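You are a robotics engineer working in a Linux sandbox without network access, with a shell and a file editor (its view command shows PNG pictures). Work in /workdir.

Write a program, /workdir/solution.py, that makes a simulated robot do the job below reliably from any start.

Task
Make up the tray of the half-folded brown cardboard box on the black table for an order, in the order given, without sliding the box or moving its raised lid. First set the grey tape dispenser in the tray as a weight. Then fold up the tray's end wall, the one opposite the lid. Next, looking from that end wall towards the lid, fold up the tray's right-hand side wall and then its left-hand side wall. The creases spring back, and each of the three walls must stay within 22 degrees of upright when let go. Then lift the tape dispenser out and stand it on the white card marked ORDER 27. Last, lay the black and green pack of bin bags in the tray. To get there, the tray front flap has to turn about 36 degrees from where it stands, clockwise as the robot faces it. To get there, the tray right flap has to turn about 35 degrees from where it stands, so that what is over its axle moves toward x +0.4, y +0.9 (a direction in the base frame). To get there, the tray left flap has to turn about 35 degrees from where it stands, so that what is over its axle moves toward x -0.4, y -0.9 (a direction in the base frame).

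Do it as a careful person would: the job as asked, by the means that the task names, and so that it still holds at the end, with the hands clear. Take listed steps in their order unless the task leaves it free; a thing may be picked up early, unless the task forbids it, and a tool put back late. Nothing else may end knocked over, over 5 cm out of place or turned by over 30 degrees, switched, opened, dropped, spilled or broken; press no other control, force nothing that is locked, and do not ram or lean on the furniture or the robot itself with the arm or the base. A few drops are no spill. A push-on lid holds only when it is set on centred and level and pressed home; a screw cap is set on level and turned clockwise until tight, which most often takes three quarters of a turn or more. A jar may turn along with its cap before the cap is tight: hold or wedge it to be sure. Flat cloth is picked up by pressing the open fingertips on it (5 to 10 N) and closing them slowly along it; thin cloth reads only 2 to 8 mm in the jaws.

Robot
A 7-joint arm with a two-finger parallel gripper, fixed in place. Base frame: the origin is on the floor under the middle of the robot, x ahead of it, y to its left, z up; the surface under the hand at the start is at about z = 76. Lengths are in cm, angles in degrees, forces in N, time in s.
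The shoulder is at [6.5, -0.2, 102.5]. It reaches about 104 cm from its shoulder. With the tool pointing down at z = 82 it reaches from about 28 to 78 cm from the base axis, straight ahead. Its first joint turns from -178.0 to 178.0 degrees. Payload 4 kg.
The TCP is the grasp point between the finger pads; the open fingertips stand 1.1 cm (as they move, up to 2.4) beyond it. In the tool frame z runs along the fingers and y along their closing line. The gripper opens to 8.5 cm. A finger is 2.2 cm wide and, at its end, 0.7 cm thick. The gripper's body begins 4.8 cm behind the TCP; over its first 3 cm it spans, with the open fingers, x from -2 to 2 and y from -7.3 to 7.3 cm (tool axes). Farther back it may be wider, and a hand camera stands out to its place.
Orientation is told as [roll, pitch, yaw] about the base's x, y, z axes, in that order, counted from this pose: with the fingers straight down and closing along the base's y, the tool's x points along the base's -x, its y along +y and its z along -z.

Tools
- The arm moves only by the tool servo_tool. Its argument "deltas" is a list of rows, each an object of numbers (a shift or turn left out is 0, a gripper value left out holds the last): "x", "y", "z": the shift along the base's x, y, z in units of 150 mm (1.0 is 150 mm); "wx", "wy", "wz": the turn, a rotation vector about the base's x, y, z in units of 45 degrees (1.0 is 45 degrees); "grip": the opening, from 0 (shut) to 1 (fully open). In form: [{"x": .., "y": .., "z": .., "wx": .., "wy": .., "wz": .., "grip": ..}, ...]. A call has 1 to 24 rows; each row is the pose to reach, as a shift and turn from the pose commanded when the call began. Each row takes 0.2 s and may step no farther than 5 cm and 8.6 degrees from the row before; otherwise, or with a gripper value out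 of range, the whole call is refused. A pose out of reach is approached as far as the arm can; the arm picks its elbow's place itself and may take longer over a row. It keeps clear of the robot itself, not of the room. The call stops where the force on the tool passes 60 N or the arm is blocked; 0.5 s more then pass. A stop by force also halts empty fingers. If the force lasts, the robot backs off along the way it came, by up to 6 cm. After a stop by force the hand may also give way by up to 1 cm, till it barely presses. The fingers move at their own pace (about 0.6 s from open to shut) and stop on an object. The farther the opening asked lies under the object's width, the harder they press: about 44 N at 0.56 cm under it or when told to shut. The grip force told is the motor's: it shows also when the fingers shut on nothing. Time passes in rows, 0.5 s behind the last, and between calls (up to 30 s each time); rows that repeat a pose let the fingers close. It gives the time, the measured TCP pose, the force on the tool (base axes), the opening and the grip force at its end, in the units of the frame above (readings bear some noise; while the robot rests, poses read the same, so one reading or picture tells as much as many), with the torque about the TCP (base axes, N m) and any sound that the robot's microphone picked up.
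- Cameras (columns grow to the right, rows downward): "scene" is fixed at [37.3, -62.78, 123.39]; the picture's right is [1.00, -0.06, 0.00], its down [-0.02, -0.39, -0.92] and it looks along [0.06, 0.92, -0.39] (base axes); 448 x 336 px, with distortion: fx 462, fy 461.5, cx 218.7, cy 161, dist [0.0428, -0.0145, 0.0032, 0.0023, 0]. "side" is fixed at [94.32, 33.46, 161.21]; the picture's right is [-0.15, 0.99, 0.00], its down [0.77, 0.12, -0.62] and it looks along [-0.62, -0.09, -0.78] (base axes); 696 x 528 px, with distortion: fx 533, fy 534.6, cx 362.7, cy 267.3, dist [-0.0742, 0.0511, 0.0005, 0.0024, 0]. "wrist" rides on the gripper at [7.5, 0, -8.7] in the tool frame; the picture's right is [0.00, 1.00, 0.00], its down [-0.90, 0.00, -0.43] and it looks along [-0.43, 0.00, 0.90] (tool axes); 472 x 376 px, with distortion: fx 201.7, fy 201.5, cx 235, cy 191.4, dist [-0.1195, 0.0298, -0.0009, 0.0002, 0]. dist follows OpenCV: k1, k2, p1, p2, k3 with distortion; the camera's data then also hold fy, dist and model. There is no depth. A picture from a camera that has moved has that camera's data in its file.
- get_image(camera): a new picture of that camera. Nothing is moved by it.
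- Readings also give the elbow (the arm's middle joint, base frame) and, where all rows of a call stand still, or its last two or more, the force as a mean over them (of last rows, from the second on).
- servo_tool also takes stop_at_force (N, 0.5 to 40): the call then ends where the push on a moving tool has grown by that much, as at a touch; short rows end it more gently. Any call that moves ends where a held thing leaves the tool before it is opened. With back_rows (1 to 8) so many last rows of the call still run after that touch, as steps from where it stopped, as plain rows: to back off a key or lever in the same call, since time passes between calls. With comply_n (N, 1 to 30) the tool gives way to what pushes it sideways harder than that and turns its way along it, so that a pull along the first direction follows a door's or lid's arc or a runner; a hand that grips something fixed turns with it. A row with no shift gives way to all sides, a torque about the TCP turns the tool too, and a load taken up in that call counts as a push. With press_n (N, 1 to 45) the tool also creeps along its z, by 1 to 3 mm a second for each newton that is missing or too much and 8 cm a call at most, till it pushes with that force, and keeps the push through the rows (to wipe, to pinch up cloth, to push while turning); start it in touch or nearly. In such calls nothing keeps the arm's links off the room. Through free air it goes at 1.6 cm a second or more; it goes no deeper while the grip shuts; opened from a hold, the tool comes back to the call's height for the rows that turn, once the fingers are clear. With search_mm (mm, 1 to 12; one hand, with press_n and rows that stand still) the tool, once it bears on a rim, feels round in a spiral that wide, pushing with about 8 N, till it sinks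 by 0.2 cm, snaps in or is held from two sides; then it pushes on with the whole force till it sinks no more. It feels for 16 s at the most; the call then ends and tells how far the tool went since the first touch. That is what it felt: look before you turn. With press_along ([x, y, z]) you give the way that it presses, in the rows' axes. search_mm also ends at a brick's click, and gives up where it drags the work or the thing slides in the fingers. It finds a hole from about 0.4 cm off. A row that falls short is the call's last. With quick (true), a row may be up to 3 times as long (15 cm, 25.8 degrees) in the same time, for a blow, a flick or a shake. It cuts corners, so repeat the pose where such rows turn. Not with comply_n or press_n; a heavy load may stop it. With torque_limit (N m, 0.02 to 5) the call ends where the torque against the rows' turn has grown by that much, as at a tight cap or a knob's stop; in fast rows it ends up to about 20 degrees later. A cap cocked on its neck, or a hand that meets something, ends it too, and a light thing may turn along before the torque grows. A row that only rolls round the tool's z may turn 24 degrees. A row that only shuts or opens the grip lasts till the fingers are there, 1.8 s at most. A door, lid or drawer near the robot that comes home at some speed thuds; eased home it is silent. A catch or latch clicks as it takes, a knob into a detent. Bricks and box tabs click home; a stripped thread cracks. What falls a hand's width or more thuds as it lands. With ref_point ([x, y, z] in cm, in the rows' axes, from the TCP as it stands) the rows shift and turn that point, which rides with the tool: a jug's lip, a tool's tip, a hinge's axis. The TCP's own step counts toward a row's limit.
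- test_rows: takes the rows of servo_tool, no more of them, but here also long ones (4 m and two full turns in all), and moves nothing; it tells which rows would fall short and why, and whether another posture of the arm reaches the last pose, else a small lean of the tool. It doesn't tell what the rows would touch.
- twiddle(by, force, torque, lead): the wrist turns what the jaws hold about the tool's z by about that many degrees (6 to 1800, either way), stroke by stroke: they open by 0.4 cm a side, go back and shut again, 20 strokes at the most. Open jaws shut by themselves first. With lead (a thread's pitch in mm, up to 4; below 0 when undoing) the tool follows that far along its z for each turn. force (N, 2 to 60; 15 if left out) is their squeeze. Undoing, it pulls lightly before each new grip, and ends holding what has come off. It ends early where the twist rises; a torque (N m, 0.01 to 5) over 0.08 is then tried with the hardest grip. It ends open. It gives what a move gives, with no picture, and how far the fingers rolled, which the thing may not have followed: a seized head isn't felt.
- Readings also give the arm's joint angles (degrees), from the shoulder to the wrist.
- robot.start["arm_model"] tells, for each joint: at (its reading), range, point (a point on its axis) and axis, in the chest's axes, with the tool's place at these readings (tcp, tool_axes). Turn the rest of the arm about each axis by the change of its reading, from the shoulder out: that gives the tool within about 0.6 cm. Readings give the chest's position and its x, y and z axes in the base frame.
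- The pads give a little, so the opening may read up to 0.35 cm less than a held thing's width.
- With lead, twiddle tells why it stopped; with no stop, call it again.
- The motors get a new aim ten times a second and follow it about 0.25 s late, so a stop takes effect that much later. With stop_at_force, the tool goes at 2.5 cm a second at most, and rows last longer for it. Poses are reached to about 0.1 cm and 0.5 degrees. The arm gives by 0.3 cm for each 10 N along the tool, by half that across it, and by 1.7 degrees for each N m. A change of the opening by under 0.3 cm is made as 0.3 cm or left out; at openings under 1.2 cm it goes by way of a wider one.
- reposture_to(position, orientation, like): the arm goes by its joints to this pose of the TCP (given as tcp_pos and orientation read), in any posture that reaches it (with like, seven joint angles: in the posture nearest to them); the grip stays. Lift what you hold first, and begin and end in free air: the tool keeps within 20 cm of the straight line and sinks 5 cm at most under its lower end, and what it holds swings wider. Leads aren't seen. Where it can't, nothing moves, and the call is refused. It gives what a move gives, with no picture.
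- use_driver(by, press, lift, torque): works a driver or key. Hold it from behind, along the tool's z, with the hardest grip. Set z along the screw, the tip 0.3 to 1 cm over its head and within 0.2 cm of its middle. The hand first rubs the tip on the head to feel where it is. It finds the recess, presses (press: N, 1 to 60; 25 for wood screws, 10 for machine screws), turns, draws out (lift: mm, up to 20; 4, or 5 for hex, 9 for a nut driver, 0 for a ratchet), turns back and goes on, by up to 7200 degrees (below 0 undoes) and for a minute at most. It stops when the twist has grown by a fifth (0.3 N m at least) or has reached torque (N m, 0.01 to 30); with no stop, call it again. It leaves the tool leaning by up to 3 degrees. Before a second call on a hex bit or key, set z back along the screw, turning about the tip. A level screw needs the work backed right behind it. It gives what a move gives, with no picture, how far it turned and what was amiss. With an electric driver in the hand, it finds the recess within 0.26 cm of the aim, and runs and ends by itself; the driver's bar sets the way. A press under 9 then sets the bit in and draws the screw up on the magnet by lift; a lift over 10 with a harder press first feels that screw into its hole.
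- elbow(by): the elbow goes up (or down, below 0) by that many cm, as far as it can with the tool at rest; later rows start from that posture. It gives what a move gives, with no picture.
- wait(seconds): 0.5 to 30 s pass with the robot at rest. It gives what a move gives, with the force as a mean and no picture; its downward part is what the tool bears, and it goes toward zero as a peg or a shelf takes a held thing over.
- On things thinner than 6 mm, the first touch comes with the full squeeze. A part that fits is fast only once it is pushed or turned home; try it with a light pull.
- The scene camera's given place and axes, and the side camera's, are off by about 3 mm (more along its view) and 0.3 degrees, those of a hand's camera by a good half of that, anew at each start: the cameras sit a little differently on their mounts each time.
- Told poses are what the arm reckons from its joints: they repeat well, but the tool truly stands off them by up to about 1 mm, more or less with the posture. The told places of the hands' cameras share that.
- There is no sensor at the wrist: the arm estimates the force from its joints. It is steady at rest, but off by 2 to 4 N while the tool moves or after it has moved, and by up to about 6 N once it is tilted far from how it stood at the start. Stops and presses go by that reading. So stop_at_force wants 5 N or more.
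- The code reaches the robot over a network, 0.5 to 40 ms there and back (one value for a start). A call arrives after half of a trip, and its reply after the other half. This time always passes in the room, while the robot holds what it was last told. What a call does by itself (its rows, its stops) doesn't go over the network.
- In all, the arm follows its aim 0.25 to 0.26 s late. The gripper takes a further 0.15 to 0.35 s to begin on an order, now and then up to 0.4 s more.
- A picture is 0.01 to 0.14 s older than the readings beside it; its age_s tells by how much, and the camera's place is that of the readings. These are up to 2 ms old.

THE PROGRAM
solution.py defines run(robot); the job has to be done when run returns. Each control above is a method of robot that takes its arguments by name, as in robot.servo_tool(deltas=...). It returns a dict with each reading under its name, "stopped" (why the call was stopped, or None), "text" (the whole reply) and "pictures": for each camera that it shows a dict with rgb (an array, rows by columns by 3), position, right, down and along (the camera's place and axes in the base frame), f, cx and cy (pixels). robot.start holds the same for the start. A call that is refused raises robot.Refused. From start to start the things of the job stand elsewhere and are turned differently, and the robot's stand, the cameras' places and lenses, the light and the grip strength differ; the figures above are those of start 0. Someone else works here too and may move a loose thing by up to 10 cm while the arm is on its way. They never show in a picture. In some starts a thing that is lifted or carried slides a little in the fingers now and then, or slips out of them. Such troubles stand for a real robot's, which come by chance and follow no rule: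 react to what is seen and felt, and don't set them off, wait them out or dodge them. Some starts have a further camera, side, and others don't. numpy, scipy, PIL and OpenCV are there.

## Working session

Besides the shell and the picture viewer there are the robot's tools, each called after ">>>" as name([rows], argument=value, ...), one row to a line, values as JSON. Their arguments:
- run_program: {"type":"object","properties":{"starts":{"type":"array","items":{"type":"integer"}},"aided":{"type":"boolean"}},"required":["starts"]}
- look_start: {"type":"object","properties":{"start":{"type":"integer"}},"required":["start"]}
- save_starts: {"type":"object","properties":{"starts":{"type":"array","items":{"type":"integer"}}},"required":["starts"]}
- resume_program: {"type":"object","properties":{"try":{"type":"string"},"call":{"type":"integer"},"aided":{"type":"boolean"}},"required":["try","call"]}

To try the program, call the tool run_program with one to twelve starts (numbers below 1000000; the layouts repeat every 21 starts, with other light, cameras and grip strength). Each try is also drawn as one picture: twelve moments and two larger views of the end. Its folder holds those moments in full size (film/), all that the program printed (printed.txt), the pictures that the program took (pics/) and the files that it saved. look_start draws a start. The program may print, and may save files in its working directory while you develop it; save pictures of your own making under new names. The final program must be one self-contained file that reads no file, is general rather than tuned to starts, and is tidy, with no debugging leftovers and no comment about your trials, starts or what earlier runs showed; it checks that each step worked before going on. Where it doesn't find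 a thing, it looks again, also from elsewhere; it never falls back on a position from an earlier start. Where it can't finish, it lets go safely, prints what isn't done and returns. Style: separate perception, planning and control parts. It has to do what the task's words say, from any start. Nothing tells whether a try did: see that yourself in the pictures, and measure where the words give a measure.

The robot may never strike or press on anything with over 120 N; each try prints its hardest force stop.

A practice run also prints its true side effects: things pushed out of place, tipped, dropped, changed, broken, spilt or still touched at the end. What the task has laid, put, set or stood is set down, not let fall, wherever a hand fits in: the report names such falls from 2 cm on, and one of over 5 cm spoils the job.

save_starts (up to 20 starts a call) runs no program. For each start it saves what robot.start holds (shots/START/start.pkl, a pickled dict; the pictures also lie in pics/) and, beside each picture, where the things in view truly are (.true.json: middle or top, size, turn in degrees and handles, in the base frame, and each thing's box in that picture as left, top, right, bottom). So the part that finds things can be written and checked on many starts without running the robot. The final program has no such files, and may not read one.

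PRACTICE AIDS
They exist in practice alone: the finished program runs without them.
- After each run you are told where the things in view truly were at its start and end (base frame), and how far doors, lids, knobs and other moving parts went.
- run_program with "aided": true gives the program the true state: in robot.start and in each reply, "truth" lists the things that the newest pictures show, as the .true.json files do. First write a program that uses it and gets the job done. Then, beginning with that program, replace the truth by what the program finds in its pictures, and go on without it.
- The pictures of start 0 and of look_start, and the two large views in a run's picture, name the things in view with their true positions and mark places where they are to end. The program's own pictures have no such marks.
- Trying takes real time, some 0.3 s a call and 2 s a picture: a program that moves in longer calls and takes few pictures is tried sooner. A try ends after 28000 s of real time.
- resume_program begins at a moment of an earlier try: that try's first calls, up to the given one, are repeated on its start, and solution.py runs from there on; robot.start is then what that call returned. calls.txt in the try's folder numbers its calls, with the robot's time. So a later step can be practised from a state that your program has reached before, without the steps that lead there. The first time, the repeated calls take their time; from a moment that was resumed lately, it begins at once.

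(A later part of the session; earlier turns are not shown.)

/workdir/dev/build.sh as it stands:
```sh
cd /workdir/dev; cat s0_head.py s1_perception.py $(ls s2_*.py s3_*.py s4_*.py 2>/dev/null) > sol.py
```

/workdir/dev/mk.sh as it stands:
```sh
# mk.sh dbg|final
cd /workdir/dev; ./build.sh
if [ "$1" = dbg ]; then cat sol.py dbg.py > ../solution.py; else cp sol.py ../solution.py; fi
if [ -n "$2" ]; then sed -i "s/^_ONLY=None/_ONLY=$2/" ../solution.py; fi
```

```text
truly, at the start (base frame, cm): tape dispenser middle [71.4, -0.7, 79.6], turned 45.0 degrees; half-folded box middle [51.6, 23.4, 76.1], turned -25.0 degrees; tray front flap middle [39.6, 29.0, 78.4], turned to 54.0 degrees (shut 90.0, open 0.0); tray right flap middle [46.0, 12.5, 78.4], turned to 55.0 degrees (shut 90.0, open 0.0); tray left flap middle [56.3, 34.6, 78.4], turned to 55.0 degrees (shut 90.0, open 0.0); order card middle [27.6, 41.7, 76.1], turned 45.0 degrees; roll of bin bags middle [29.7, 62.2, 78.6], turned 45.0 degrees; lid right corner tab middle [62.9, 6.1, 100.7], turned to 85.4 degrees (shut 85.0, open 0.0); tray right corner tab middle [35.9, 19.0, 79.8], turned to 81.0 degrees (shut 90.0, open 0.0); lid front flap middle [68.3, 15.6, 100.0], turned to 74.0 degrees (shut 74.0, open 0.0); lid right flap middle [61.7, 5.1, 88.5], turned to 73.0 degrees (shut 73.0, open 0.0); lid top flap middle [69.3, 15.1, 87.4], turned to 82.0 degrees (shut 82.0, open 0.0); lid left corner tab middle [72.1, 25.8, 100.7], turned to 85.4 degrees (shut 85.0, open 0.0); lid right back tab middle [59.7, 5.6, 77.6], turned to 87.7 degrees (shut 88.0, open 0.0); tray left corner tab middle [44.9, 38.6, 79.7], turned to 64.0 degrees (shut 90.0, open 0.0); lid left flap middle [72.0, 27.4, 88.5], turned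 to 73.0 degrees (shut 73.0, open 0.0)
truly, at the end (base frame, cm): tape dispenser middle [27.5, 41.7, 79.8], turned -135.0 degrees; half-folded box middle [51.6, 23.3, 76.1], turned -25.0 degrees; tray front flap middle [40.7, 28.4, 78.9], turned to 81.3 degrees (shut 90.0, open 0.0); tray right flap middle [46.6, 13.8, 78.9], turned to 87.3 degrees (shut 90.0, open 0.0); tray left flap middle [55.6, 33.1, 78.9], turned to 90.8 degrees (shut 90.0, open 0.0); order card middle [27.6, 41.7, 76.1], turned 45.0 degrees; roll of bin bags middle [52.3, 22.8, 78.8], turned 155.0 degrees; lid right corner tab middle [62.9, 6.0, 100.7], turned to 85.4 degrees (shut 85.0, open 0.0); lid front flap middle [68.3, 15.6, 100.0], turned to 74.0 degrees (shut 74.0, open 0.0); lid left corner tab middle [72.1, 25.8, 100.7], turned to 85.4 degrees (shut 85.0, open 0.0); tray right corner tab middle [37.8, 19.3, 79.7], turned to 120.5 degrees (shut 90.0, open 0.0); lid right flap middle [61.7, 5.1, 88.5], turned to 73.0 degrees (shut 73.0, open 0.0); lid top flap middle [69.3, 15.1, 87.4], turned to 82.0 degrees (shut 82.0, open 0.0); tray left corner tab middle [45.7, 36.4, 79.7], turned to 126.0 degrees (shut 90.0, open 0.0); lid left flap middle [72.0, 27.3, 88.5], turned to 73.0 degrees (shut 73.0, open 0.0); lid right back tab middle [59.7, 5.5, 77.6], turned to 87.7 degrees (shut 88.0, open 0.0)
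truly, parts that move: tray front flap turns from 90 (shut) to 0 (open) degrees: 54 at the start, 53.9 to 103.2 on the way, 81.3 at the end; tray right flap turns from 90 (shut) to 0 (open) degrees: 55 at the start, 54.9 to 105.3 on the way, 87.3 at the end; tray left flap turns from 90 (shut) to 0 (open) degrees: 55 at the start, 54.9 to 108.6 on the way, 90.8 at the end; lid right corner tab turns from 85 (shut) to 0 (open) degrees: 85.4 at the start, 85.4 to 85.4 on the way, 85.4 at the end; tray right corner tab turns from 90 (shut) to 0 (open) degrees: 81 at the start, 81 to 138.6 on the way, 120.5 at the end; lid front flap turns from 74 (shut) to 0 (open) degrees: 74 at the start, 74 to 74 on the way, 74 at the end; lid right flap turns from 73 (shut) to 0 (open) degrees: 73 at the start, 73 to 73 on the way, 73 at the end; lid top flap turns from 82 (shut) to 0 (open) degrees: 82 at the start, 82 to 82 on the way, 82 at the end
Trying again: the pack of bin bags is not where it was.
Done.

start 130: the program ran to its end; ended at 239 s after 112 calls; force stops 0; side effects: none; picture: runs/032_start130/film.png
truly, at the start (base frame, cm): tape dispenser middle [71.4, 6.4, 79.6], turned 45.0 degrees; half-folded box middle [51.6, 30.4, 76.1], turned -25.0 degrees; tray front flap middle [39.6, 36.0, 78.4], turned to 54.0 degrees (shut 90.0, open 0.0); tray right flap middle [46.0, 19.6, 78.4], turned to 55.0 degrees (shut 90.0, open 0.0); tray left flap middle [56.3, 41.7, 78.4], turned to 55.0 degrees (shut 90.0, open 0.0); order card middle [27.6, 48.8, 76.1], turned 45.0 degrees; roll of bin bags middle [29.7, 69.2, 78.6], turned 45.0 degrees; tray right corner tab middle [35.9, 26.1, 79.8], turned to 81.0 degrees (shut 90.0, open 0.0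); box lid middle [1.9, 78.5, 106.5], turned to -0.0 degrees (shut 0.0, open 98.0); tray left corner tab middle [44.9, 45.7, 79.7], turned to 64.0 degrees (shut 90.0, open 0.0); takeaway box middle [1.6, 78.2, 104.6], turned -138.0 degrees; box lid middle [1.7, 79.0, 100.1], turned to -0.0 degrees (shut 0.0, open 98.0); takeaway box middle [1.3, 78.7, 98.2], turned -139.0 degrees; takeaway box middle [-0.3, 79.8, 111.1], turned -139.0 degrees; box lid middle [0.0, 80.0, 112.9], turned to -0.0 degrees (shut 0.0, open 98.0); box lid middle [0.9, 79.6, 93.6], turned to -0.0 degrees (shut 0.0, open 98.0)
truly, at the end (base frame, cm): tape dispenser middle [27.7, 49.0, 79.8], turned -135.0 degrees; half-folded box middle [51.6, 30.4, 76.1], turned -25.0 degrees; tray front flap middle [40.7, 35.5, 78.9], turned to 82.1 degrees (shut 90.0, open 0.0); tray right flap middle [46.6, 20.9, 78.9], turned to 88.5 degrees (shut 90.0, open 0.0); tray left flap middle [55.7, 40.3, 78.9], turned to 87.8 degrees (shut 90.0, open 0.0); order card middle [27.6, 48.9, 76.1], turned 45.0 degrees; roll of bin bags middle [52.0, 30.3, 78.8], turned -25.0 degrees; lid right corner tab middle [62.9, 13.1, 100.7], turned to 85.4 degrees (shut 85.0, open 0.0); lid front flap middle [68.2, 22.7, 100.0], turned to 74.0 degrees (shut 74.0, open 0.0); tray right corner tab middle [37.8, 26.4, 79.7], turned to 123.4 degrees (shut 90.0, open 0.0); lid right flap middle [61.7, 12.2, 88.5], turned to 73.0 degrees (shut 73.0, open 0.0); lid left corner tab middle [72.1, 32.9, 100.7], turned to 85.4 degrees (shut 85.0, open 0.0); lid top flap middle [69.3, 22.2, 87.4], turned to 82.0 degrees (shut 82.0, open 0.0); tray left corner tab middle [45.8, 43.5, 79.7], turned to 122.4 degrees (shut 90.0, open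 0.0); lid left flap middle [72.0, 34.4, 88.5], turned to 73.0 degrees (shut 73.0, open 0.0); lid right back tab middle [59.7, 12.6, 77.6], turned to 87.7 degrees (shut 88.0, open 0.0)
truly, parts that move: tray front flap turns from 90 (shut) to 0 (open) degrees: 54 at the start, 53.9 to 104.3 on the way, 82.1 at the end; tray right flap turns from 90 (shut) to 0 (open) degrees: 55 at the start, 54.9 to 106.5 on the way, 88.5 at the end; tray left flap turns from 90 (shut) to 0 (open) degrees: 55 at the start, 54.9 to 105.6 on the way, 87.8 at the end; tray right corner tab turns from 90 (shut) to 0 (open) degrees: 81 at the start, 81 to 141.5 on the way, 123.4 at the end; box lid turns from 0 (shut) to 98 (open) degrees: -0 at the start, -0 to -0 on the way, -0 at the end; tray left corner tab turns from 90 (shut) to 0 (open) degrees: 64 at the start, 64 to 140.4 on the way, 122.4 at the end; box lid turns from 0 (shut) to 98 (open) degrees: -0 at the start, -0 to -0 on the way, -0 at the end; box lid turns from 0 (shut) to 98 (open) degrees: -0 at the start, -0 to -0 on the way, -0 at the end
Done.

start 131: the program ran to its end; ended at 265 s after 122 calls; force stops 0; side effects: none; picture: runs/032_start131/film.png
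truly, at the start (base frame, cm): tape dispenser middle [71.4, 6.4, 79.6], turned 45.0 degrees; half-folded box middle [51.6, 30.4, 76.1], turned -25.0 degrees; tray front flap middle [39.6, 36.0, 78.4], turned to 54.0 degrees (shut 90.0, open 0.0); tray right flap middle [46.0, 19.6, 78.4], turned to 55.0 degrees (shut 90.0, open 0.0); tray left flap middle [56.3, 41.7, 78.4], turned to 55.0 degrees (shut 90.0, open 0.0); order card middle [27.6, 48.8, 76.1], turned 45.0 degrees; roll of bin bags middle [29.7, 69.2, 78.6], turned 45.0 degrees; box lid middle [1.7, 79.0, 100.1], turned to -0.0 degrees (shut 0.0, open 98.0); box lid middle [1.9, 78.5, 106.5], turned to -0.0 degrees (shut 0.0, open 98.0); takeaway box middle [1.6, 78.2, 104.6], turned -138.0 degrees; takeaway box middle [1.3, 78.7, 98.2], turned -139.0 degrees; box lid middle [0.9, 79.6, 93.6], turned to -0.0 degrees (shut 0.0, open 98.0); box lid middle [1.6, 79.0, 87.2], turned to -0.0 degrees (shut 0.0, open 98.0); takeaway box middle [0.6, 79.3, 91.8], turned -138.0 degrees; takeaway box middle [-0.3, 79.8, 111.1], turned -139.0 degrees; box lid middle [0.0, 80.0, 112.9], turned to -0.0 degrees (shut 0.0, open 98.0)
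truly, at the end (base frame, cm): tape dispenser middle [27.0, 48.0, 79.8], turned -135.0 degrees; half-folded box middle [51.6, 30.4, 76.1], turned -25.0 degrees; tray front flap middle [40.5, 35.5, 78.8], turned to 78.9 degrees (shut 90.0, open 0.0); tray right flap middle [46.6, 20.8, 78.9], turned to 85.9 degrees (shut 90.0, open 0.0); tray left flap middle [55.6, 40.2, 78.9], turned to 90.4 degrees (shut 90.0, open 0.0); order card middle [27.6, 48.8, 76.1], turned 45.0 degrees; roll of bin bags middle [51.9, 30.0, 78.8], turned -26.0 degrees; lid right corner tab middle [62.9, 13.1, 100.7], turned to 85.4 degrees (shut 85.0, open 0.0); lid front flap middle [68.2, 22.6, 100.0], turned to 74.0 degrees (shut 74.0, open 0.0); tray right corner tab middle [37.7, 26.3, 79.8], turned to 115.5 degrees (shut 90.0, open 0.0); lid right flap middle [61.7, 12.2, 88.5], turned to 73.0 degrees (shut 73.0, open 0.0); lid left corner tab middle [72.1, 32.8, 100.7], turned to 85.4 degrees (shut 85.0, open 0.0); lid top flap middle [69.3, 22.1, 87.4], turned to 82.0 degrees (shut 82.0, open 0.0); tray left corner tab middle [45.6, 43.6, 79.7], turned to 122.7 degrees (shut 90.0, open 0.0); lid left flap middle [72.0, 34.4, 88.5], turned to 73.0 degrees (shut 73.0, open 0.0); lid right back tab middle [59.7, 12.6, 77.6], turned to 87.7 degrees (shut 88.0, open 0.0)
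truly, parts that move: tray front flap turns from 90 (shut) to 0 (open) degrees: 54 at the start, 53.9 to 101.2 on the way, 78.9 at the end; tray right flap turns from 90 (shut) to 0 (open) degrees: 55 at the start, 54.9 to 103.9 on the way, 85.9 at the end; tray left flap turns from 90 (shut) to 0 (open) degrees: 55 at the start, 54.9 to 107.2 on the way, 90.4 at the end; box lid turns from 0 (shut) to 98 (open) degrees: -0 at the start, -0 to -0 on the way, -0 at the end; box lid turns from 0 (shut) to 98 (open) degrees: -0 at the start, -0 to -0 on the way, -0 at the end; box lid turns from 0 (shut) to 98 (open) degrees: -0 at the start, -0 to -0 on the way, -0 at the end; box lid turns from 0 (shut) to 98 (open) degrees: -0 at the start, -0 to -0 on the way, -0 at the end; box lid turns from 0 (shut) to 98 (open) degrees: -0 at the start, -0 to -0 on the way, -0 at the end
Done.

start 132: the program ran to its end; ended at 278 s after 142 calls; force stops 0; side effects: none; picture: runs/032_start132/film.png
truly, at the start (base frame, cm): tape dispenser middle [64.3, -0.7, 79.6], turned 45.0 degrees; half-folded box middle [44.5, 23.4, 76.1], turned -25.0 degrees; tray front flap middle [32.5, 29.0, 78.4], turned to 54.0 degrees (shut 90.0, open 0.0); tray right flap middle [38.9, 12.5, 78.4], turned to 55.0 degrees (shut 90.0, open 0.0); tray left flap middle [49.2, 34.6, 78.4], turned to 55.0 degrees (shut 90.0, open 0.0); order card middle [20.5, 41.7, 76.1], turned 45.0 degrees; roll of bin bags middle [22.7, 62.2, 78.6], turned 45.0 degrees; lid right corner tab middle [55.9, 6.1, 100.7], turned to 85.4 degrees (shut 85.0, open 0.0); lid right flap middle [54.6, 5.1, 88.5], turned to 73.0 degrees (shut 73.0, open 0.0); lid front flap middle [61.2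, 15.6, 100.0], turned to 74.0 degrees (shut 74.0, open 0.0); lid top flap middle [62.3, 15.1, 87.4], turned to 82.0 degrees (shut 82.0, open 0.0); lid right back tab middle [52.6, 5.6, 77.6], turned to 87.7 degrees (shut 88.0, open 0.0); lid left corner tab middle [65.1, 25.8, 100.7], turned to 85.4 degrees (shut 85.0, open 0.0); lid back flap middle [57.9, 17.1, 76.1], turned to -0.0 degrees (shut 98.0, open 0.0); tray right corner tab middle [28.8, 19.0, 79.8], turned to 81.0 degrees (shut 90.0, open 0.0); lid left flap middle [65.0, 27.4, 88.5], turned to 73.0 degrees (shut 73.0, open 0.0)
truly, at the end (base frame, cm): tape dispenser middle [20.4, 42.2, 79.8], turned 45.0 degrees; half-folded box middle [44.5, 23.4, 76.1], turned -25.0 degrees; tray front flap middle [33.5, 28.5, 78.8], turned to 78.0 degrees (shut 90.0, open 0.0); tray right flap middle [39.6, 13.9, 78.9], turned to 88.7 degrees (shut 90.0, open 0.0); tray left flap middle [48.6, 33.3, 78.9], turned to 87.5 degrees (shut 90.0, open 0.0); order card middle [20.5, 41.8, 76.1], turned 45.0 degrees; roll of bin bags middle [45.0, 23.4, 78.8], turned -26.0 degrees; lid front flap middle [61.2, 15.6, 100.0], turned to 74.0 degrees (shut 74.0, open 0.0); lid right corner tab middle [55.9, 6.1, 100.7], turned to 85.4 degrees (shut 85.0, open 0.0); lid left corner tab middle [65.1, 25.8, 100.7], turned to 85.4 degrees (shut 85.0, open 0.0); lid right flap middle [54.6, 5.1, 88.5], turned to 73.0 degrees (shut 73.0, open 0.0); lid top flap middle [62.3, 15.1, 87.4], turned to 82.0 degrees (shut 82.0, open 0.0); lid left flap middle [65.0, 27.4, 88.5], turned to 73.0 degrees (shut 73.0, open 0.0); tray right corner tab middle [30.5, 19.4, 79.8], turned to 119.1 degrees (shut 90.0, open 0.0); tray left corner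 tab middle [38.6, 36.7, 79.8], turned to 117.5 degrees (shut 90.0, open 0.0); lid back flap middle [57.9, 17.1, 76.1], turned to -0.0 degrees (shut 98.0, open 0.0)
truly, parts that move: tray front flap turns from 90 (shut) to 0 (open) degrees: 54 at the start, 53.9 to 100.4 on the way, 78 at the end; tray right flap turns from 90 (shut) to 0 (open) degrees: 55 at the start, 54.9 to 106.5 on the way, 88.7 at the end; tray left flap turns from 90 (shut) to 0 (open) degrees: 55 at the start, 54.9 to 105.2 on the way, 87.5 at the end; lid right corner tab turns from 85 (shut) to 0 (open) degrees: 85.4 at the start, 85.4 to 85.4 on the way, 85.4 at the end; lid right flap turns from 73 (shut) to 0 (open) degrees: 73 at the start, 73 to 73 on the way, 73 at the end; lid front flap turns from 74 (shut) to 0 (open) degrees: 74 at the start, 74 to 74 on the way, 74 at the end; lid top flap turns from 82 (shut) to 0 (open) degrees: 82 at the start, 82 to 82 on the way, 82 at the end; lid right back tab turns from 88 (shut) to 0 (open) degrees: 87.7 at the start, 87.7 to 87.7 on the way, 87.7 at the end
Trying again: the thing slipped out of the fingers.
Done.

start 133: the program ran to its end; ended at 248 s after 112 calls; force stops 0; side effects: none; picture: runs/032_start133/film.png
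truly, at the start (base frame, cm): tape dispenser middle [82.0, 2.9, 79.6], turned 45.0 degrees; half-folded box middle [62.2, 26.9, 76.1], turned -25.0 degrees; tray front flap middle [50.2, 32.5, 78.4], turned to 54.0 degrees (shut 90.0, open 0.0); tray right flap middle [56.6, 16.1, 78.4], turned to 55.0 degrees (shut 90.0, open 0.0); tray left flap middle [66.9, 38.2, 78.4], turned to 55.0 degrees (shut 90.0, open 0.0); order card middle [38.2, 45.3, 76.1], turned 45.0 degrees; roll of bin bags middle [40.4, 65.7, 78.6], turned 45.0 degrees; lid right corner tab middle [73.5, 9.6, 100.7], turned to 85.4 degrees (shut 85.0, open 0.0); lid right flap middle [72.3, 8.7, 88.5], turned to 73.0 degrees (shut 73.0, open 0.0); lid right back tab middle [70.3, 9.1, 77.6], turned to 87.7 degrees (shut 88.0, open 0.0); tray right flap middle [68.2, -28.6, 64.3], turned to 16.5 degrees (shut 90.0, open 0.0); tray right flap middle [67.9, -28.6, 63.8], turned to 9.6 degrees (shut 90.0, open 0.0); tray right flap middle [67.9, -28.4, 63.4], turned to 5.7 degrees (shut 90.0, open 0.0); tray right flap middle [67.8, -28.4, 63.1], turned to 2.7 degrees (shut 90.0, open 0.0); tray right flap middle [66.9, -27.1, 62.1], turned to 0.1 degrees (shut 90.0, open 0.0); tray right flap middle [67.8, -28.3, 62.8], turned to 1.2 degrees (shut 90.0, open 0.0)
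truly, at the end (base frame, cm): tape dispenser middle [38.3, 45.4, 79.8], turned -135.0 degrees; half-folded box middle [62.2, 26.9, 76.1], turned -25.0 degrees; tray front flap middle [51.3, 32.0, 78.9], turned to 82.0 degrees (shut 90.0, open 0.0); tray right flap middle [57.3, 17.5, 78.9], turned to 89.1 degrees (shut 90.0, open 0.0); tray left flap middle [66.3, 36.8, 78.9], turned to 88.3 degrees (shut 90.0, open 0.0); order card middle [38.2, 45.3, 76.1], turned 45.0 degrees; roll of bin bags middle [62.9, 27.1, 78.8], turned -25.0 degrees; lid right corner tab middle [73.6, 9.6, 100.7], turned to 85.4 degrees (shut 85.0, open 0.0); tray right corner tab middle [48.5, 23.0, 79.7], turned to 124.2 degrees (shut 90.0, open 0.0); lid front flap middle [78.9, 19.2, 100.0], turned to 74.0 degrees (shut 74.0, open 0.0); lid right flap middle [72.3, 8.7, 88.5], turned to 73.0 degrees (shut 73.0, open 0.0); tray left corner tab middle [56.5, 40.1, 79.7], turned to 122.4 degrees (shut 90.0, open 0.0); lid left corner tab middle [82.8, 29.4, 100.7], turned to 85.4 degrees (shut 85.0, open 0.0)
truly, parts that move: tray front flap turns from 90 (shut) to 0 (open) degrees: 54 at the start, 53.9 to 104.2 on the way, 82 at the end; tray right flap turns from 90 (shut) to 0 (open) degrees: 55 at the start, 55 to 55 on the way, 55 at the end; tray left flap turns from 90 (shut) to 0 (open) degrees: 55 at the start, 54.9 to 106.2 on the way, 88.3 at the end; lid right corner tab turns from 85 (shut) to 0 (open) degrees: 85.4 at the start, 85.4 to 85.4 on the way, 85.4 at the end; lid right flap turns from 73 (shut) to 0 (open) degrees: 73 at the start, 73 to 73 on the way, 73 at the end; lid right back tab turns from 88 (shut) to 0 (open) degrees: 87.7 at the start, 87.7 to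 87.7 on the way, 87.7 at the end; tray right flap turns from 90 (shut) to 0 (open) degrees: 16.5 at the start, 16.5 to 16.5 on the way, 16.5 at the end; tray right flap turns from 90 (shut) to 0 (open) degrees: 9.6 at the start, 9.6 to 9.6 on the way, 9.6 at the end
Done.

start 134: the program ran to its end; ended at 231 s after 112 calls; force stops 0; side effects: none; picture: runs/032_start134/film.png
truly, at the start (base frame, cm): tape dispenser middle [67.9, 2.9, 79.6], turned 45.0 degrees; half-folded box middle [48.1, 26.9, 76.1], turned -25.0 degrees; tray front flap middle [36.0, 32.5, 78.4], turned to 54.0 degrees (shut 90.0, open 0.0); tray right flap middle [42.5, 16.1, 78.4], turned to 55.0 degrees (shut 90.0, open 0.0); tray left flap middle [52.8, 38.1, 78.4], turned to 55.0 degrees (shut 90.0, open 0.0); order card middle [24.0, 45.3, 76.1], turned 45.0 degrees; roll of bin bags middle [26.2, 65.7, 78.6], turned 45.0 degrees; tray left corner tab middle [41.4, 42.1, 79.7], turned to 64.0 degrees (shut 90.0, open 0.0); tray right corner tab middle [32.4, 22.6, 79.8], turned to 81.0 degrees (shut 90.0, open 0.0); takeaway box middle [-2.0, 74.7, 104.6], turned -138.0 degrees; box lid middle [-1.7, 75.0, 106.5], turned to -0.0 degrees (shut 0.0, open 98.0); box lid middle [-1.9, 75.5, 100.1], turned to -0.0 degrees (shut 0.0, open 98.0); takeaway box middle [-2.2, 75.2, 98.2], turned -139.0 degrees; box lid middle [-2.6, 76.0, 93.6], turned to -0.0 degrees (shut 0.0, open 98.0); box lid middle [-1.9, 75.5, 87.2], turned to -0.0 degrees (shut 0.0, open 98.0); takeaway box middle [-2.9, 75.8, 91.8], turned -138.0 degrees
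truly, at the end (base frame, cm): tape dispenser middle [24.0, 45.9, 79.8], turned 46.0 degrees; half-folded box middle [48.1, 26.9, 76.1], turned -25.0 degrees; tray front flap middle [37.0, 32.1, 78.8], turned to 77.0 degrees (shut 90.0, open 0.0); tray right flap middle [43.1, 17.5, 78.9], turned to 89.2 degrees (shut 90.0, open 0.0); tray left flap middle [52.2, 36.9, 78.9], turned to 85.9 degrees (shut 90.0, open 0.0); order card middle [24.0, 45.3, 76.1], turned 45.0 degrees; roll of bin bags middle [48.1, 27.0, 78.8], turned -26.0 degrees; lid right corner tab middle [59.4, 9.6, 100.7], turned to 85.4 degrees (shut 85.0, open 0.0); lid front flap middle [64.7, 19.2, 100.0], turned to 74.0 degrees (shut 74.0, open 0.0); lid left corner tab middle [68.6, 29.4, 100.7], turned to 85.4 degrees (shut 85.0, open 0.0); lid right flap middle [58.1, 8.7, 88.5], turned to 73.0 degrees (shut 73.0, open 0.0); tray right corner tab middle [34.0, 23.0, 79.8], turned to 118.9 degrees (shut 90.0, open 0.0); lid top flap middle [65.8, 18.7, 87.4], turned to 82.0 degrees (shut 82.0, open 0.0); tray left corner tab middle [42.2, 40.3, 79.8], turned to 112.8 degrees (shut 90.0, open 0.0); lid left flap middle [68.5, 30.9, 88.5], turned to 73.0 degrees (shut 73.0, open 0.0); lid right back tab middle [56.2, 9.1, 77.6], turned to 87.7 degrees (shut 88.0, open 0.0)
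truly, parts that move: tray front flap turns from 90 (shut) to 0 (open) degrees: 54 at the start, 53.9 to 99.1 on the way, 77 at the end; tray right flap turns from 90 (shut) to 0 (open) degrees: 55 at the start, 54.9 to 107.1 on the way, 89.2 at the end; tray left flap turns from 90 (shut) to 0 (open) degrees: 55 at the start, 54.9 to 103.7 on the way, 85.9 at the end; tray left corner tab turns from 90 (shut) to 0 (open) degrees: 64 at the start, 64 to 130.7 on the way, 112.8 at the end; tray right corner tab turns from 90 (shut) to 0 (open) degrees: 81 at the start, 81 to 136.9 on the way, 118.9 at the end; box lid turns from 0 (shut) to 98 (open) degrees: -0 at the start, -0 to -0 on the way, -0 at the end; box lid turns from 0 (shut) to 98 (open) degrees: -0 at the start, -0 to -0 on the way, -0 at the end; box lid turns from 0 (shut) to 98 (open) degrees: -0 at the start, -0 to -0 on the way, -0 at the end
Done.

start 135: the program ran to its end; ended at 245 s after 112 calls; force stops 0; side effects: none; picture: runs/032_start135/film.png
truly, at the start (base frame, cm): tape dispenser middle [82.0, 2.9, 79.6], turned 45.0 degrees; half-folded box middle [62.2, 26.9, 76.1], turned -25.0 degrees; tray front flap middle [50.2, 32.5, 78.4], turned to 54.0 degrees (shut 90.0, open 0.0); tray right flap middle [56.6, 16.1, 78.4], turned to 55.0 degrees (shut 90.0, open 0.0); tray left flap middle [66.9, 38.2, 78.4], turned to 55.0 degrees (shut 90.0, open 0.0); order card middle [38.2, 45.3, 76.1], turned 45.0 degrees; roll of bin bags middle [40.4, 65.7, 78.6], turned 45.0 degrees; tray right corner tab middle [46.5, 22.6, 79.8], turned to 81.0 degrees (shut 90.0, open 0.0); tray left corner tab middle [55.5, 42.2, 79.7], turned to 64.0 degrees (shut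 90.0, open 0.0); box lid middle [12.5, 75.0, 106.5], turned to -0.0 degrees (shut 0.0, open 98.0); takeaway box middle [12.2, 74.7, 104.6], turned -138.0 degrees; box lid middle [12.3, 75.5, 100.1], turned to -0.0 degrees (shut 0.0, open 98.0); takeaway box middle [12.0, 75.2, 98.2], turned -139.0 degrees
truly, at the end (base frame, cm): tape dispenser middle [38.2, 45.1, 79.8], turned -135.0 degrees; half-folded box middle [62.2, 26.9, 76.1], turned -25.0 degrees; tray front flap middle [51.3, 32.0, 78.9], turned to 81.4 degrees (shut 90.0, open 0.0); tray right flap middle [57.3, 17.5, 78.9], turned to 90.2 degrees (shut 90.0, open 0.0); tray left flap middle [66.3, 36.8, 78.9], turned to 88.4 degrees (shut 90.0, open 0.0); order card middle [38.2, 45.4, 76.1], turned 45.0 degrees; roll of bin bags middle [62.4, 27.0, 78.8], turned -25.0 degrees; lid right corner tab middle [73.5, 9.6, 100.7], turned to 85.4 degrees (shut 85.0, open 0.0); tray right corner tab middle [48.4, 23.0, 79.7], turned to 125.2 degrees (shut 90.0, open 0.0); lid front flap middle [78.9, 19.1, 100.0], turned to 74.0 degrees (shut 74.0, open 0.0); lid right flap middle [72.3, 8.6, 88.5], turned to 73.0 degrees (shut 73.0, open 0.0); tray left corner tab middle [56.4, 40.0, 79.7], turned to 122.6 degrees (shut 90.0, open 0.0); lid left corner tab middle [82.8, 29.3, 100.7], turned to 85.4 degrees (shut 85.0, open 0.0)
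truly, parts that move: tray front flap turns from 90 (shut) to 0 (open) degrees: 54 at the start, 53.9 to 103.3 on the way, 81.4 at the end; tray right flap turns from 90 (shut) to 0 (open) degrees: 55 at the start, 54.9 to 108.1 on the way, 90.2 at the end; tray left flap turns from 90 (shut) to 0 (open) degrees: 55 at the start, 54.9 to 106.2 on the way, 88.4 at the end; tray right corner tab turns from 90 (shut) to 0 (open) degrees: 81 at the start, 81 to 143.3 on the way, 125.2 at the end; tray left corner tab turns from 90 (shut) to 0 (open) degrees: 64 at the start, 64 to 140.6 on the way, 122.6 at the end; box lid turns from 0 (shut) to 98 (open) degrees: -0 at the start, -0 to -0 on the way, -0 at the end; box lid turns from 0 (shut) to 98 (open) degrees: -0 at the start, -0 to -0 on the way, -0 at the end; box lid turns from 0 (shut) to 98 (open) degrees: -0 at the start, -0 to -0 on the way, -0 at the end
Done.

start 136: the program ran to its end; ended at 254 s after 127 calls; force stops 0; side effects: none; picture: runs/032_start136/film.png
truly, at the start (base frame, cm): tape dispenser middle [64.3, 6.4, 79.6], turned 45.0 degrees; half-folded box middle [44.5, 30.4, 76.1], turned -25.0 degrees; tray front flap middle [32.5, 36.0, 78.4], turned to 54.0 degrees (shut 90.0, open 0.0); tray right flap middle [38.9, 19.6, 78.4], turned to 55.0 degrees (shut 90.0, open 0.0); tray left flap middle [49.2, 41.7, 78.4], turned to 55.0 degrees (shut 90.0, open 0.0); order card middle [20.5, 48.8, 76.1], turned 45.0 degrees; roll of bin bags middle [22.7, 69.2, 78.6], turned 45.0 degrees; tray right corner tab middle [28.8, 26.1, 79.8], turned to 81.0 degrees (shut 90.0, open 0.0); tray left corner tab middle [37.8, 45.7, 79.7], turned to 64.0 degrees (shut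 90.0, open 0.0); box lid middle [-5.2, 78.5, 106.5], turned to -0.0 degrees (shut 0.0, open 98.0); takeaway box middle [-5.5, 78.2, 104.6], turned -138.0 degrees; box lid middle [-5.4, 79.0, 100.1], turned to -0.0 degrees (shut 0.0, open 98.0); takeaway box middle [-5.7, 78.7, 98.2], turned -139.0 degrees; box lid middle [-6.1, 79.6, 93.6], turned to -0.0 degrees (shut 0.0, open 98.0); takeaway box middle [-7.3, 79.8, 111.1], turned -139.0 degrees; box lid middle [-7.1, 80.0, 112.9], turned to -0.0 degrees (shut 0.0, open 98.0)
truly, at the end (base frame, cm): tape dispenser middle [20.5, 48.8, 79.8], turned 46.0 degrees; half-folded box middle [44.5, 30.4, 76.1], turned -25.0 degrees; tray front flap middle [33.4, 35.6, 78.8], turned to 77.3 degrees (shut 90.0, open 0.0); tray right flap middle [39.6, 20.9, 78.9], turned to 88.3 degrees (shut 90.0, open 0.0); tray left flap middle [48.6, 40.3, 78.9], turned to 88.3 degrees (shut 90.0, open 0.0); order card middle [20.5, 48.8, 76.1], turned 45.0 degrees; roll of bin bags middle [44.6, 30.5, 78.8], turned -26.0 degrees; lid right corner tab middle [55.9, 13.1, 100.7], turned to 85.4 degrees (shut 85.0, open 0.0); lid front flap middle [61.2, 22.7, 100.0], turned to 74.0 degrees (shut 74.0, open 0.0); lid left corner tab middle [65.1, 32.9, 100.7], turned to 85.4 degrees (shut 85.0, open 0.0); lid right flap middle [54.6, 12.2, 88.5], turned to 73.0 degrees (shut 73.0, open 0.0); tray right corner tab middle [30.5, 26.4, 79.8], turned to 117.4 degrees (shut 90.0, open 0.0); lid top flap middle [62.3, 22.2, 87.4], turned to 82.0 degrees (shut 82.0, open 0.0); lid left flap middle [65.0, 34.4, 88.5], turned to 73.0 degrees (shut 73.0, open 0.0); tray left corner tab middle [38.6, 43.7, 79.8], turned to 117.6 degrees (shut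 90.0, open 0.0); lid right back tab middle [52.6, 12.6, 77.6], turned to 87.7 degrees (shut 88.0, open 0.0)
truly, parts that move: tray front flap turns from 90 (shut) to 0 (open) degrees: 54 at the start, 53.9 to 99.1 on the way, 77.3 at the end; tray right flap turns from 90 (shut) to 0 (open) degrees: 55 at the start, 54.9 to 106.2 on the way, 88.3 at the end; tray left flap turns from 90 (shut) to 0 (open) degrees: 55 at the start, 54.9 to 106.2 on the way, 88.3 at the end; tray right corner tab turns from 90 (shut) to 0 (open) degrees: 81 at the start, 81 to 135.1 on the way, 117.4 at the end; tray left corner tab turns from 90 (shut) to 0 (open) degrees: 64 at the start, 64 to 135.5 on the way, 117.6 at the end; box lid turns from 0 (shut) to 98 (open) degrees: -0 at the start, -0 to -0 on the way, -0 at the end; box lid turns from 0 (shut) to 98 (open) degrees: -0 at the start, -0 to -0 on the way, -0 at the end; box lid turns from 0 (shut) to 98 (open) degrees: -0 at the start, -0 to -0 on the way, -0 at the end
Trying again: the thing slipped out of the fingers.
Done.

start 137: the program ran to its end; ended at 253 s after 124 calls; force stops 0; side effects: none; picture: runs/032_start137/film.png
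truly, at the start (base frame, cm): tape dispenser middle [64.3, -0.7, 79.6], turned 45.0 degrees; half-folded box middle [44.5, 23.4, 76.1], turned -25.0 degrees; tray front flap middle [32.5, 29.0, 78.4], turned to 54.0 degrees (shut 90.0, open 0.0); tray right flap middle [38.9, 12.5, 78.4], turned to 55.0 degrees (shut 90.0, open 0.0); tray left flap middle [49.2, 34.6, 78.4], turned to 55.0 degrees (shut 90.0, open 0.0); order card middle [20.5, 41.7, 76.1], turned 45.0 degrees; roll of bin bags middle [22.7, 62.2, 78.6], turned 45.0 degrees; lid right corner tab middle [55.9, 6.1, 100.7], turned to 85.4 degrees (shut 85.0, open 0.0); lid right flap middle [54.6, 5.1, 88.5], turned to 73.0 degrees (shut 73.0, open 0.0); lid front flap middle [61.2, 15.6, 100.0], turned to 74.0 degrees (shut 74.0, open 0.0); lid top flap middle [62.3, 15.1, 87.4], turned to 82.0 degrees (shut 82.0, open 0.0); lid right back tab middle [52.6, 5.6, 77.6], turned to 87.7 degrees (shut 88.0, open 0.0); lid left corner tab middle [65.1, 25.8, 100.7], turned to 85.4 degrees (shut 85.0, open 0.0); tray right corner tab middle [28.8, 19.0, 79.8], turned to 81.0 degrees (shut 90.0, open 0.0); lid back flap middle [57.9, 17.1, 76.1], turned to -0.0 degrees (shut 98.0, open 0.0); lid left flap middle [65.0, 27.4, 88.5], turned to 73.0 degrees (shut 73.0, open 0.0)
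truly, at the end (base frame, cm): tape dispenser middle [20.4, 41.6, 79.8], turned 44.0 degrees; half-folded box middle [44.5, 23.3, 76.1], turned -25.0 degrees; tray front flap middle [33.5, 28.5, 78.8], turned to 80.2 degrees (shut 90.0, open 0.0); tray right flap middle [39.6, 13.9, 78.9], turned to 89.8 degrees (shut 90.0, open 0.0); tray left flap middle [48.6, 33.3, 78.9], turned to 87.8 degrees (shut 90.0, open 0.0); order card middle [20.6, 41.8, 76.1], turned 45.0 degrees; roll of bin bags middle [44.8, 23.1, 78.8], turned -26.0 degrees; lid front flap middle [61.2, 15.6, 100.0], turned to 74.0 degrees (shut 74.0, open 0.0); lid right corner tab middle [55.9, 6.0, 100.7], turned to 85.4 degrees (shut 85.0, open 0.0); lid left corner tab middle [65.1, 25.8, 100.7], turned to 85.4 degrees (shut 85.0, open 0.0); lid right flap middle [54.6, 5.1, 88.5], turned to 73.0 degrees (shut 73.0, open 0.0); lid top flap middle [62.3, 15.1, 87.4], turned to 82.0 degrees (shut 82.0, open 0.0); lid left flap middle [65.0, 27.4, 88.5], turned to 73.0 degrees (shut 73.0, open 0.0); tray right corner tab middle [30.7, 19.4, 79.7], turned to 122.7 degrees (shut 90.0, open 0.0); tray left corner tab middle [38.7, 36.6, 79.7], turned to 120.0 degrees (shut 90.0, open 0.0); lid back flap middle [57.9, 17.1, 76.1], turned to -0.0 degrees (shut 98.0, open 0.0)
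truly, parts that move: tray front flap turns from 90 (shut) to 0 (open) degrees: 54 at the start, 53.9 to 102.5 on the way, 80.2 at the end; tray right flap turns from 90 (shut) to 0 (open) degrees: 55 at the start, 54.9 to 107.6 on the way, 89.8 at the end; tray left flap turns from 90 (shut) to 0 (open) degrees: 55 at the start, 54.9 to 105.5 on the way, 87.8 at the end; lid right corner tab turns from 85 (shut) to 0 (open) degrees: 85.4 at the start, 85.4 to 85.4 on the way, 85.4 at the end; lid right flap turns from 73 (shut) to 0 (open) degrees: 73 at the start, 73 to 73 on the way, 73 at the end; lid front flap turns from 74 (shut) to 0 (open) degrees: 74 at the start, 74 to 74 on the way, 74 at the end; lid top flap turns from 82 (shut) to 0 (open) degrees: 82 at the start, 82 to 82 on the way, 82 at the end; lid right back tab turns from 88 (shut) to 0 (open) degrees: 87.7 at the start, 87.7 to 87.7 on the way, 87.7 at the end
Trying again: the tape dispenser is not where it was.
Done.
```

View /workdir/runs/032_start128/film.png

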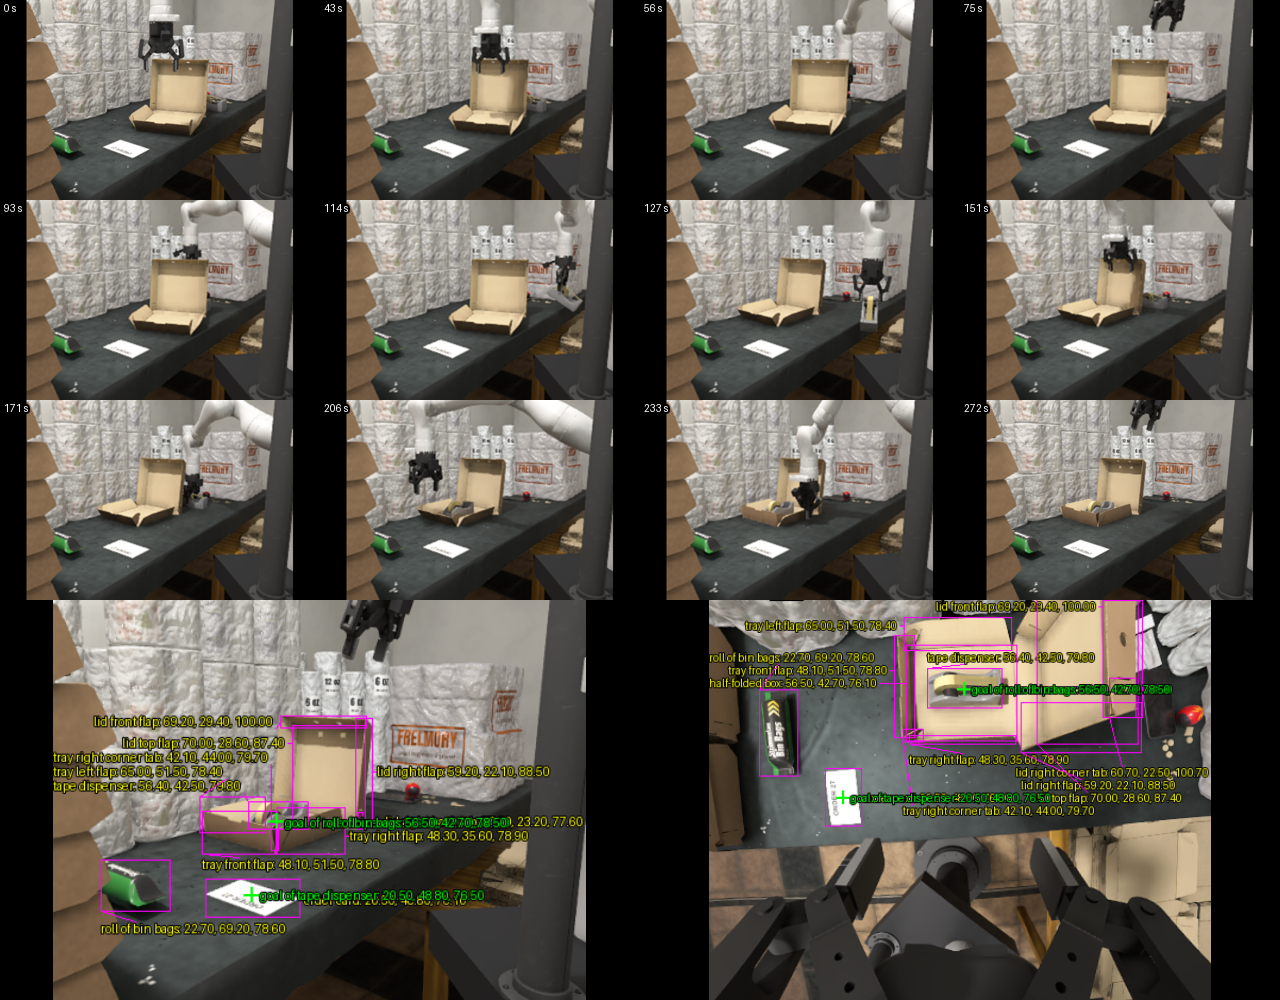

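```bash
cd /workdir; head -60 runs/032_start128/calls.txt | tr '\n' ';'; ls runs/032_start128/pics | head -50 | tr '\n' ' '; cat dev/jj.py
```

```text
1 1.4 s servo_tool;2 8.1 s reposture_to;3 8.8 s servo_tool;4 8.8 s get_image;5 10.8 s servo_tool;6 10.8 s get_image;7 13.5 s servo_tool;8 13.5 s get_image;9 43.4 s servo_tool;10 43.4 s get_image;11 47.0 s servo_tool;12 49.1 s servo_tool;13 50.5 s servo_tool;14 50.5 s get_image;15 56.0 s servo_tool;16 56.0 s get_image;17 59.4 s servo_tool;18 62.0 s servo_tool;19 64.2 s servo_tool;20 65.7 s servo_tool;21 65.7 s get_image;22 68.2 s servo_tool;23 68.2 s get_image;24 72.0 s servo_tool;25 72.0 s get_image;26 74.7 s servo_tool;27 74.7 s get_image;28 76.7 s servo_tool;29 76.7 s get_image;30 85.0 s servo_tool;31 85.0 s get_image;32 89.8 s servo_tool;33 92.8 s servo_tool;34 92.8 s get_image;35 98.0 s servo_tool;36 98.0 s get_image;37 99.5 s servo_tool;38 103.0 s servo_tool;39 103.1 s get_image;40 105.3 s servo_tool;41 107.3 s servo_tool;42 113.6 s servo_tool;43 116.1 s servo_tool;44 117.9 s servo_tool;45 117.9 s get_image;46 119.8 s servo_tool;47 126.7 s servo_tool;48 129.3 s servo_tool;49 131.1 s servo_tool;50 132.2 s servo_tool;51 133.4 s servo_tool;52 134.5 s servo_tool;53 135.7 s servo_tool;54 137.8 s servo_tool;55 139.5 s servo_tool;56 142.1 s servo_tool;57 144.2 s servo_tool;58 146.0 s servo_tool;59 146.0 s get_image;60 148.9 s servo_tool;000_scene.json 000_scene.png 000_side.json 000_side.png 000_wrist.json 000_wrist.png 005_wrist.json 005_wrist.png 007_wrist.json 007_wrist.png 010_wrist.json 010_wrist.png 013_wrist.json 013_wrist.png 018_wrist.json 018_wrist.png 021_wrist.json 021_wrist.png 027_wrist.json 027_wrist.png 030_wrist.json 030_wrist.png 032_wrist.json 032_wrist.png 035_wrist.json 035_wrist.png 037_wrist.json 037_wrist.png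 040_wrist.json 040_wrist.png 044_wrist.json 044_wrist.png 047_wrist.json 047_wrist.png 050_wrist.json 050_wrist.png 058_wrist.json 058_wrist.png 076_wrist.json 076_wrist.png 078_wrist.json 078_wrist.png 083_wrist.json 083_wrist.png 086_wrist.json 086_wrist.png 089_wrist.json 089_wrist.png 091_wrist.json 091_wrist.png import glob,re,numpy as np,sys
sys.path.insert(0,'/workdir/dev'); import sol
for f in sorted(sum((glob.glob('/workdir/runs/%s_start*/log.txt'%r) for r in sys.argv[1:]),[])):
    J=[];P=[]
    for l in open(f):
        m=re.search(r'mv (\[.*?\]).* j (\[.*\])',l)
        if m and len(eval(m.group(1)))==6: P.append(eval(m.group(1))); J.append(eval(m.group(2)))
    if len(J)<5: continue
    J=np.array(J[1:]);P=np.array(P[1:]); i=J[:,5].argmin()
    d=J[:,6]-sol.twist(P)
    print(f.split('/')[3],'min j6',J[i].tolist(),'lean',P[i,5],'|j5|',abs(J[:,4]).max(),'|j3|',abs(J[:,2]).max(),'|j7|',abs(J[:,6]).max(),'dtw %.0f'%abs(d).max(), 'j2',J[:,1].max())
```

```bash
cd /workdir && bash dev/mk.sh dbg "[1]"
```

```text
(no output)
```

>>> run_program(starts=[128], aided=true)

```text
start 128: the program ran to its end; ended at 89 s after 35 calls; force stops 0; side effects: none; picture: runs/033_start128/film.png
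truly, at the start (base frame, cm): tape dispenser middle [64.3, 6.4, 79.6], turned 45.0 degrees; half-folded box middle [44.5, 30.4, 76.1], turned -25.0 degrees; tray front flap middle [32.5, 36.0, 78.4], turned to 54.0 degrees (shut 90.0, open 0.0); tray right flap middle [38.9, 19.6, 78.4], turned to 55.0 degrees (shut 90.0, open 0.0); tray left flap middle [49.3, 41.7, 78.4], turned to 55.0 degrees (shut 90.0, open 0.0); order card middle [20.5, 48.8, 76.1], turned 45.0 degrees; roll of bin bags middle [22.7, 69.2, 78.6], turned 45.0 degrees; tray right corner tab middle [28.8, 26.1, 79.8], turned to 81.0 degrees (shut 90.0, open 0.0); tray left corner tab middle [37.9, 45.7, 79.7], turned to 64.0 degrees (shut 90.0, open 0.0); lid front flap middle [61.2, 22.6, 100.0], turned to 74.0 degrees (shut 74.0, open 0.0); lid right corner tab middle [55.9, 13.1, 100.7], turned to 85.4 degrees (shut 85.0, open 0.0); lid left corner tab middle [65.1, 32.9, 100.7], turned to 85.4 degrees (shut 85.0, open 0.0); lid right flap middle [54.6, 12.2, 88.5], turned to 73.0 degrees (shut 73.0, open 0.0); lid left flap middle [65.0, 34.4, 88.5], turned to 73.0 degrees (shut 73.0, open 0.0); lid top flap middle [62.3, 22.1, 87.4], turned to 82.0 degrees (shut 82.0, open 0.0); lid back flap middle [57.9, 24.2, 76.1], turned to -0.0 degrees (shut 98.0, open 0.0)
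truly, at the end (base frame, cm): tape dispenser middle [44.7, 30.1, 79.8], turned -26.0 degrees; half-folded box middle [44.5, 30.4, 76.1], turned -25.0 degrees; tray front flap middle [32.5, 36.0, 78.4], turned to 53.9 degrees (shut 90.0, open 0.0); tray right flap middle [38.9, 19.6, 78.4], turned to 54.9 degrees (shut 90.0, open 0.0); tray left flap middle [49.3, 41.7, 78.4], turned to 54.9 degrees (shut 90.0, open 0.0); order card middle [20.5, 48.8, 76.1], turned 45.0 degrees; roll of bin bags middle [22.7, 69.2, 78.6], turned 45.0 degrees; lid right corner tab middle [55.9, 13.1, 100.7], turned to 85.4 degrees (shut 85.0, open 0.0); lid front flap middle [61.2, 22.6, 100.0], turned to 74.0 degrees (shut 74.0, open 0.0); lid left corner tab middle [65.1, 32.9, 100.7], turned to 85.4 degrees (shut 85.0, open 0.0); lid right flap middle [54.6, 12.2, 88.5], turned to 73.0 degrees (shut 73.0, open 0.0); tray right corner tab middle [28.8, 26.1, 79.8], turned to 81.0 degrees (shut 90.0, open 0.0); lid top flap middle [62.3, 22.1, 87.4], turned to 82.0 degrees (shut 82.0, open 0.0); lid left flap middle [65.0, 34.4, 88.5], turned to 73.0 degrees (shut 73.0, open 0.0); tray left corner tab middle [37.9, 45.7, 79.7], turned to 64.0 degrees (shut 90.0, open 0.0); lid right back tab middle [52.6, 12.6, 77.6], turned to 87.7 degrees (shut 88.0, open 0.0)
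truly, parts that move: tray front flap turns from 90 (shut) to 0 (open) degrees: 54 at the start, 53.9 to 54 on the way, 53.9 at the end; tray right flap turns from 90 (shut) to 0 (open) degrees: 55 at the start, 54.9 to 55 on the way, 54.9 at the end; tray left flap turns from 90 (shut) to 0 (open) degrees: 55 at the start, 54.9 to 55 on the way, 54.9 at the end; tray right corner tab turns from 90 (shut) to 0 (open) degrees: 81 at the start, 81 to 81 on the way, 81 at the end; tray left corner tab turns from 90 (shut) to 0 (open) degrees: 64 at the start, 64 to 64 on the way, 64 at the end; lid front flap turns from 74 (shut) to 0 (open) degrees: 74 at the start, 74 to 74 on the way, 74 at the end; lid right corner tab turns from 85 (shut) to 0 (open) degrees: 85.4 at the start, 85.4 to 85.4 on the way, 85.4 at the end; lid left corner tab turns from 85 (shut) to 0 (open) degrees: 85.4 at the start, 85.4 to 85.4 on the way, 85.4 at the end
Done.
```

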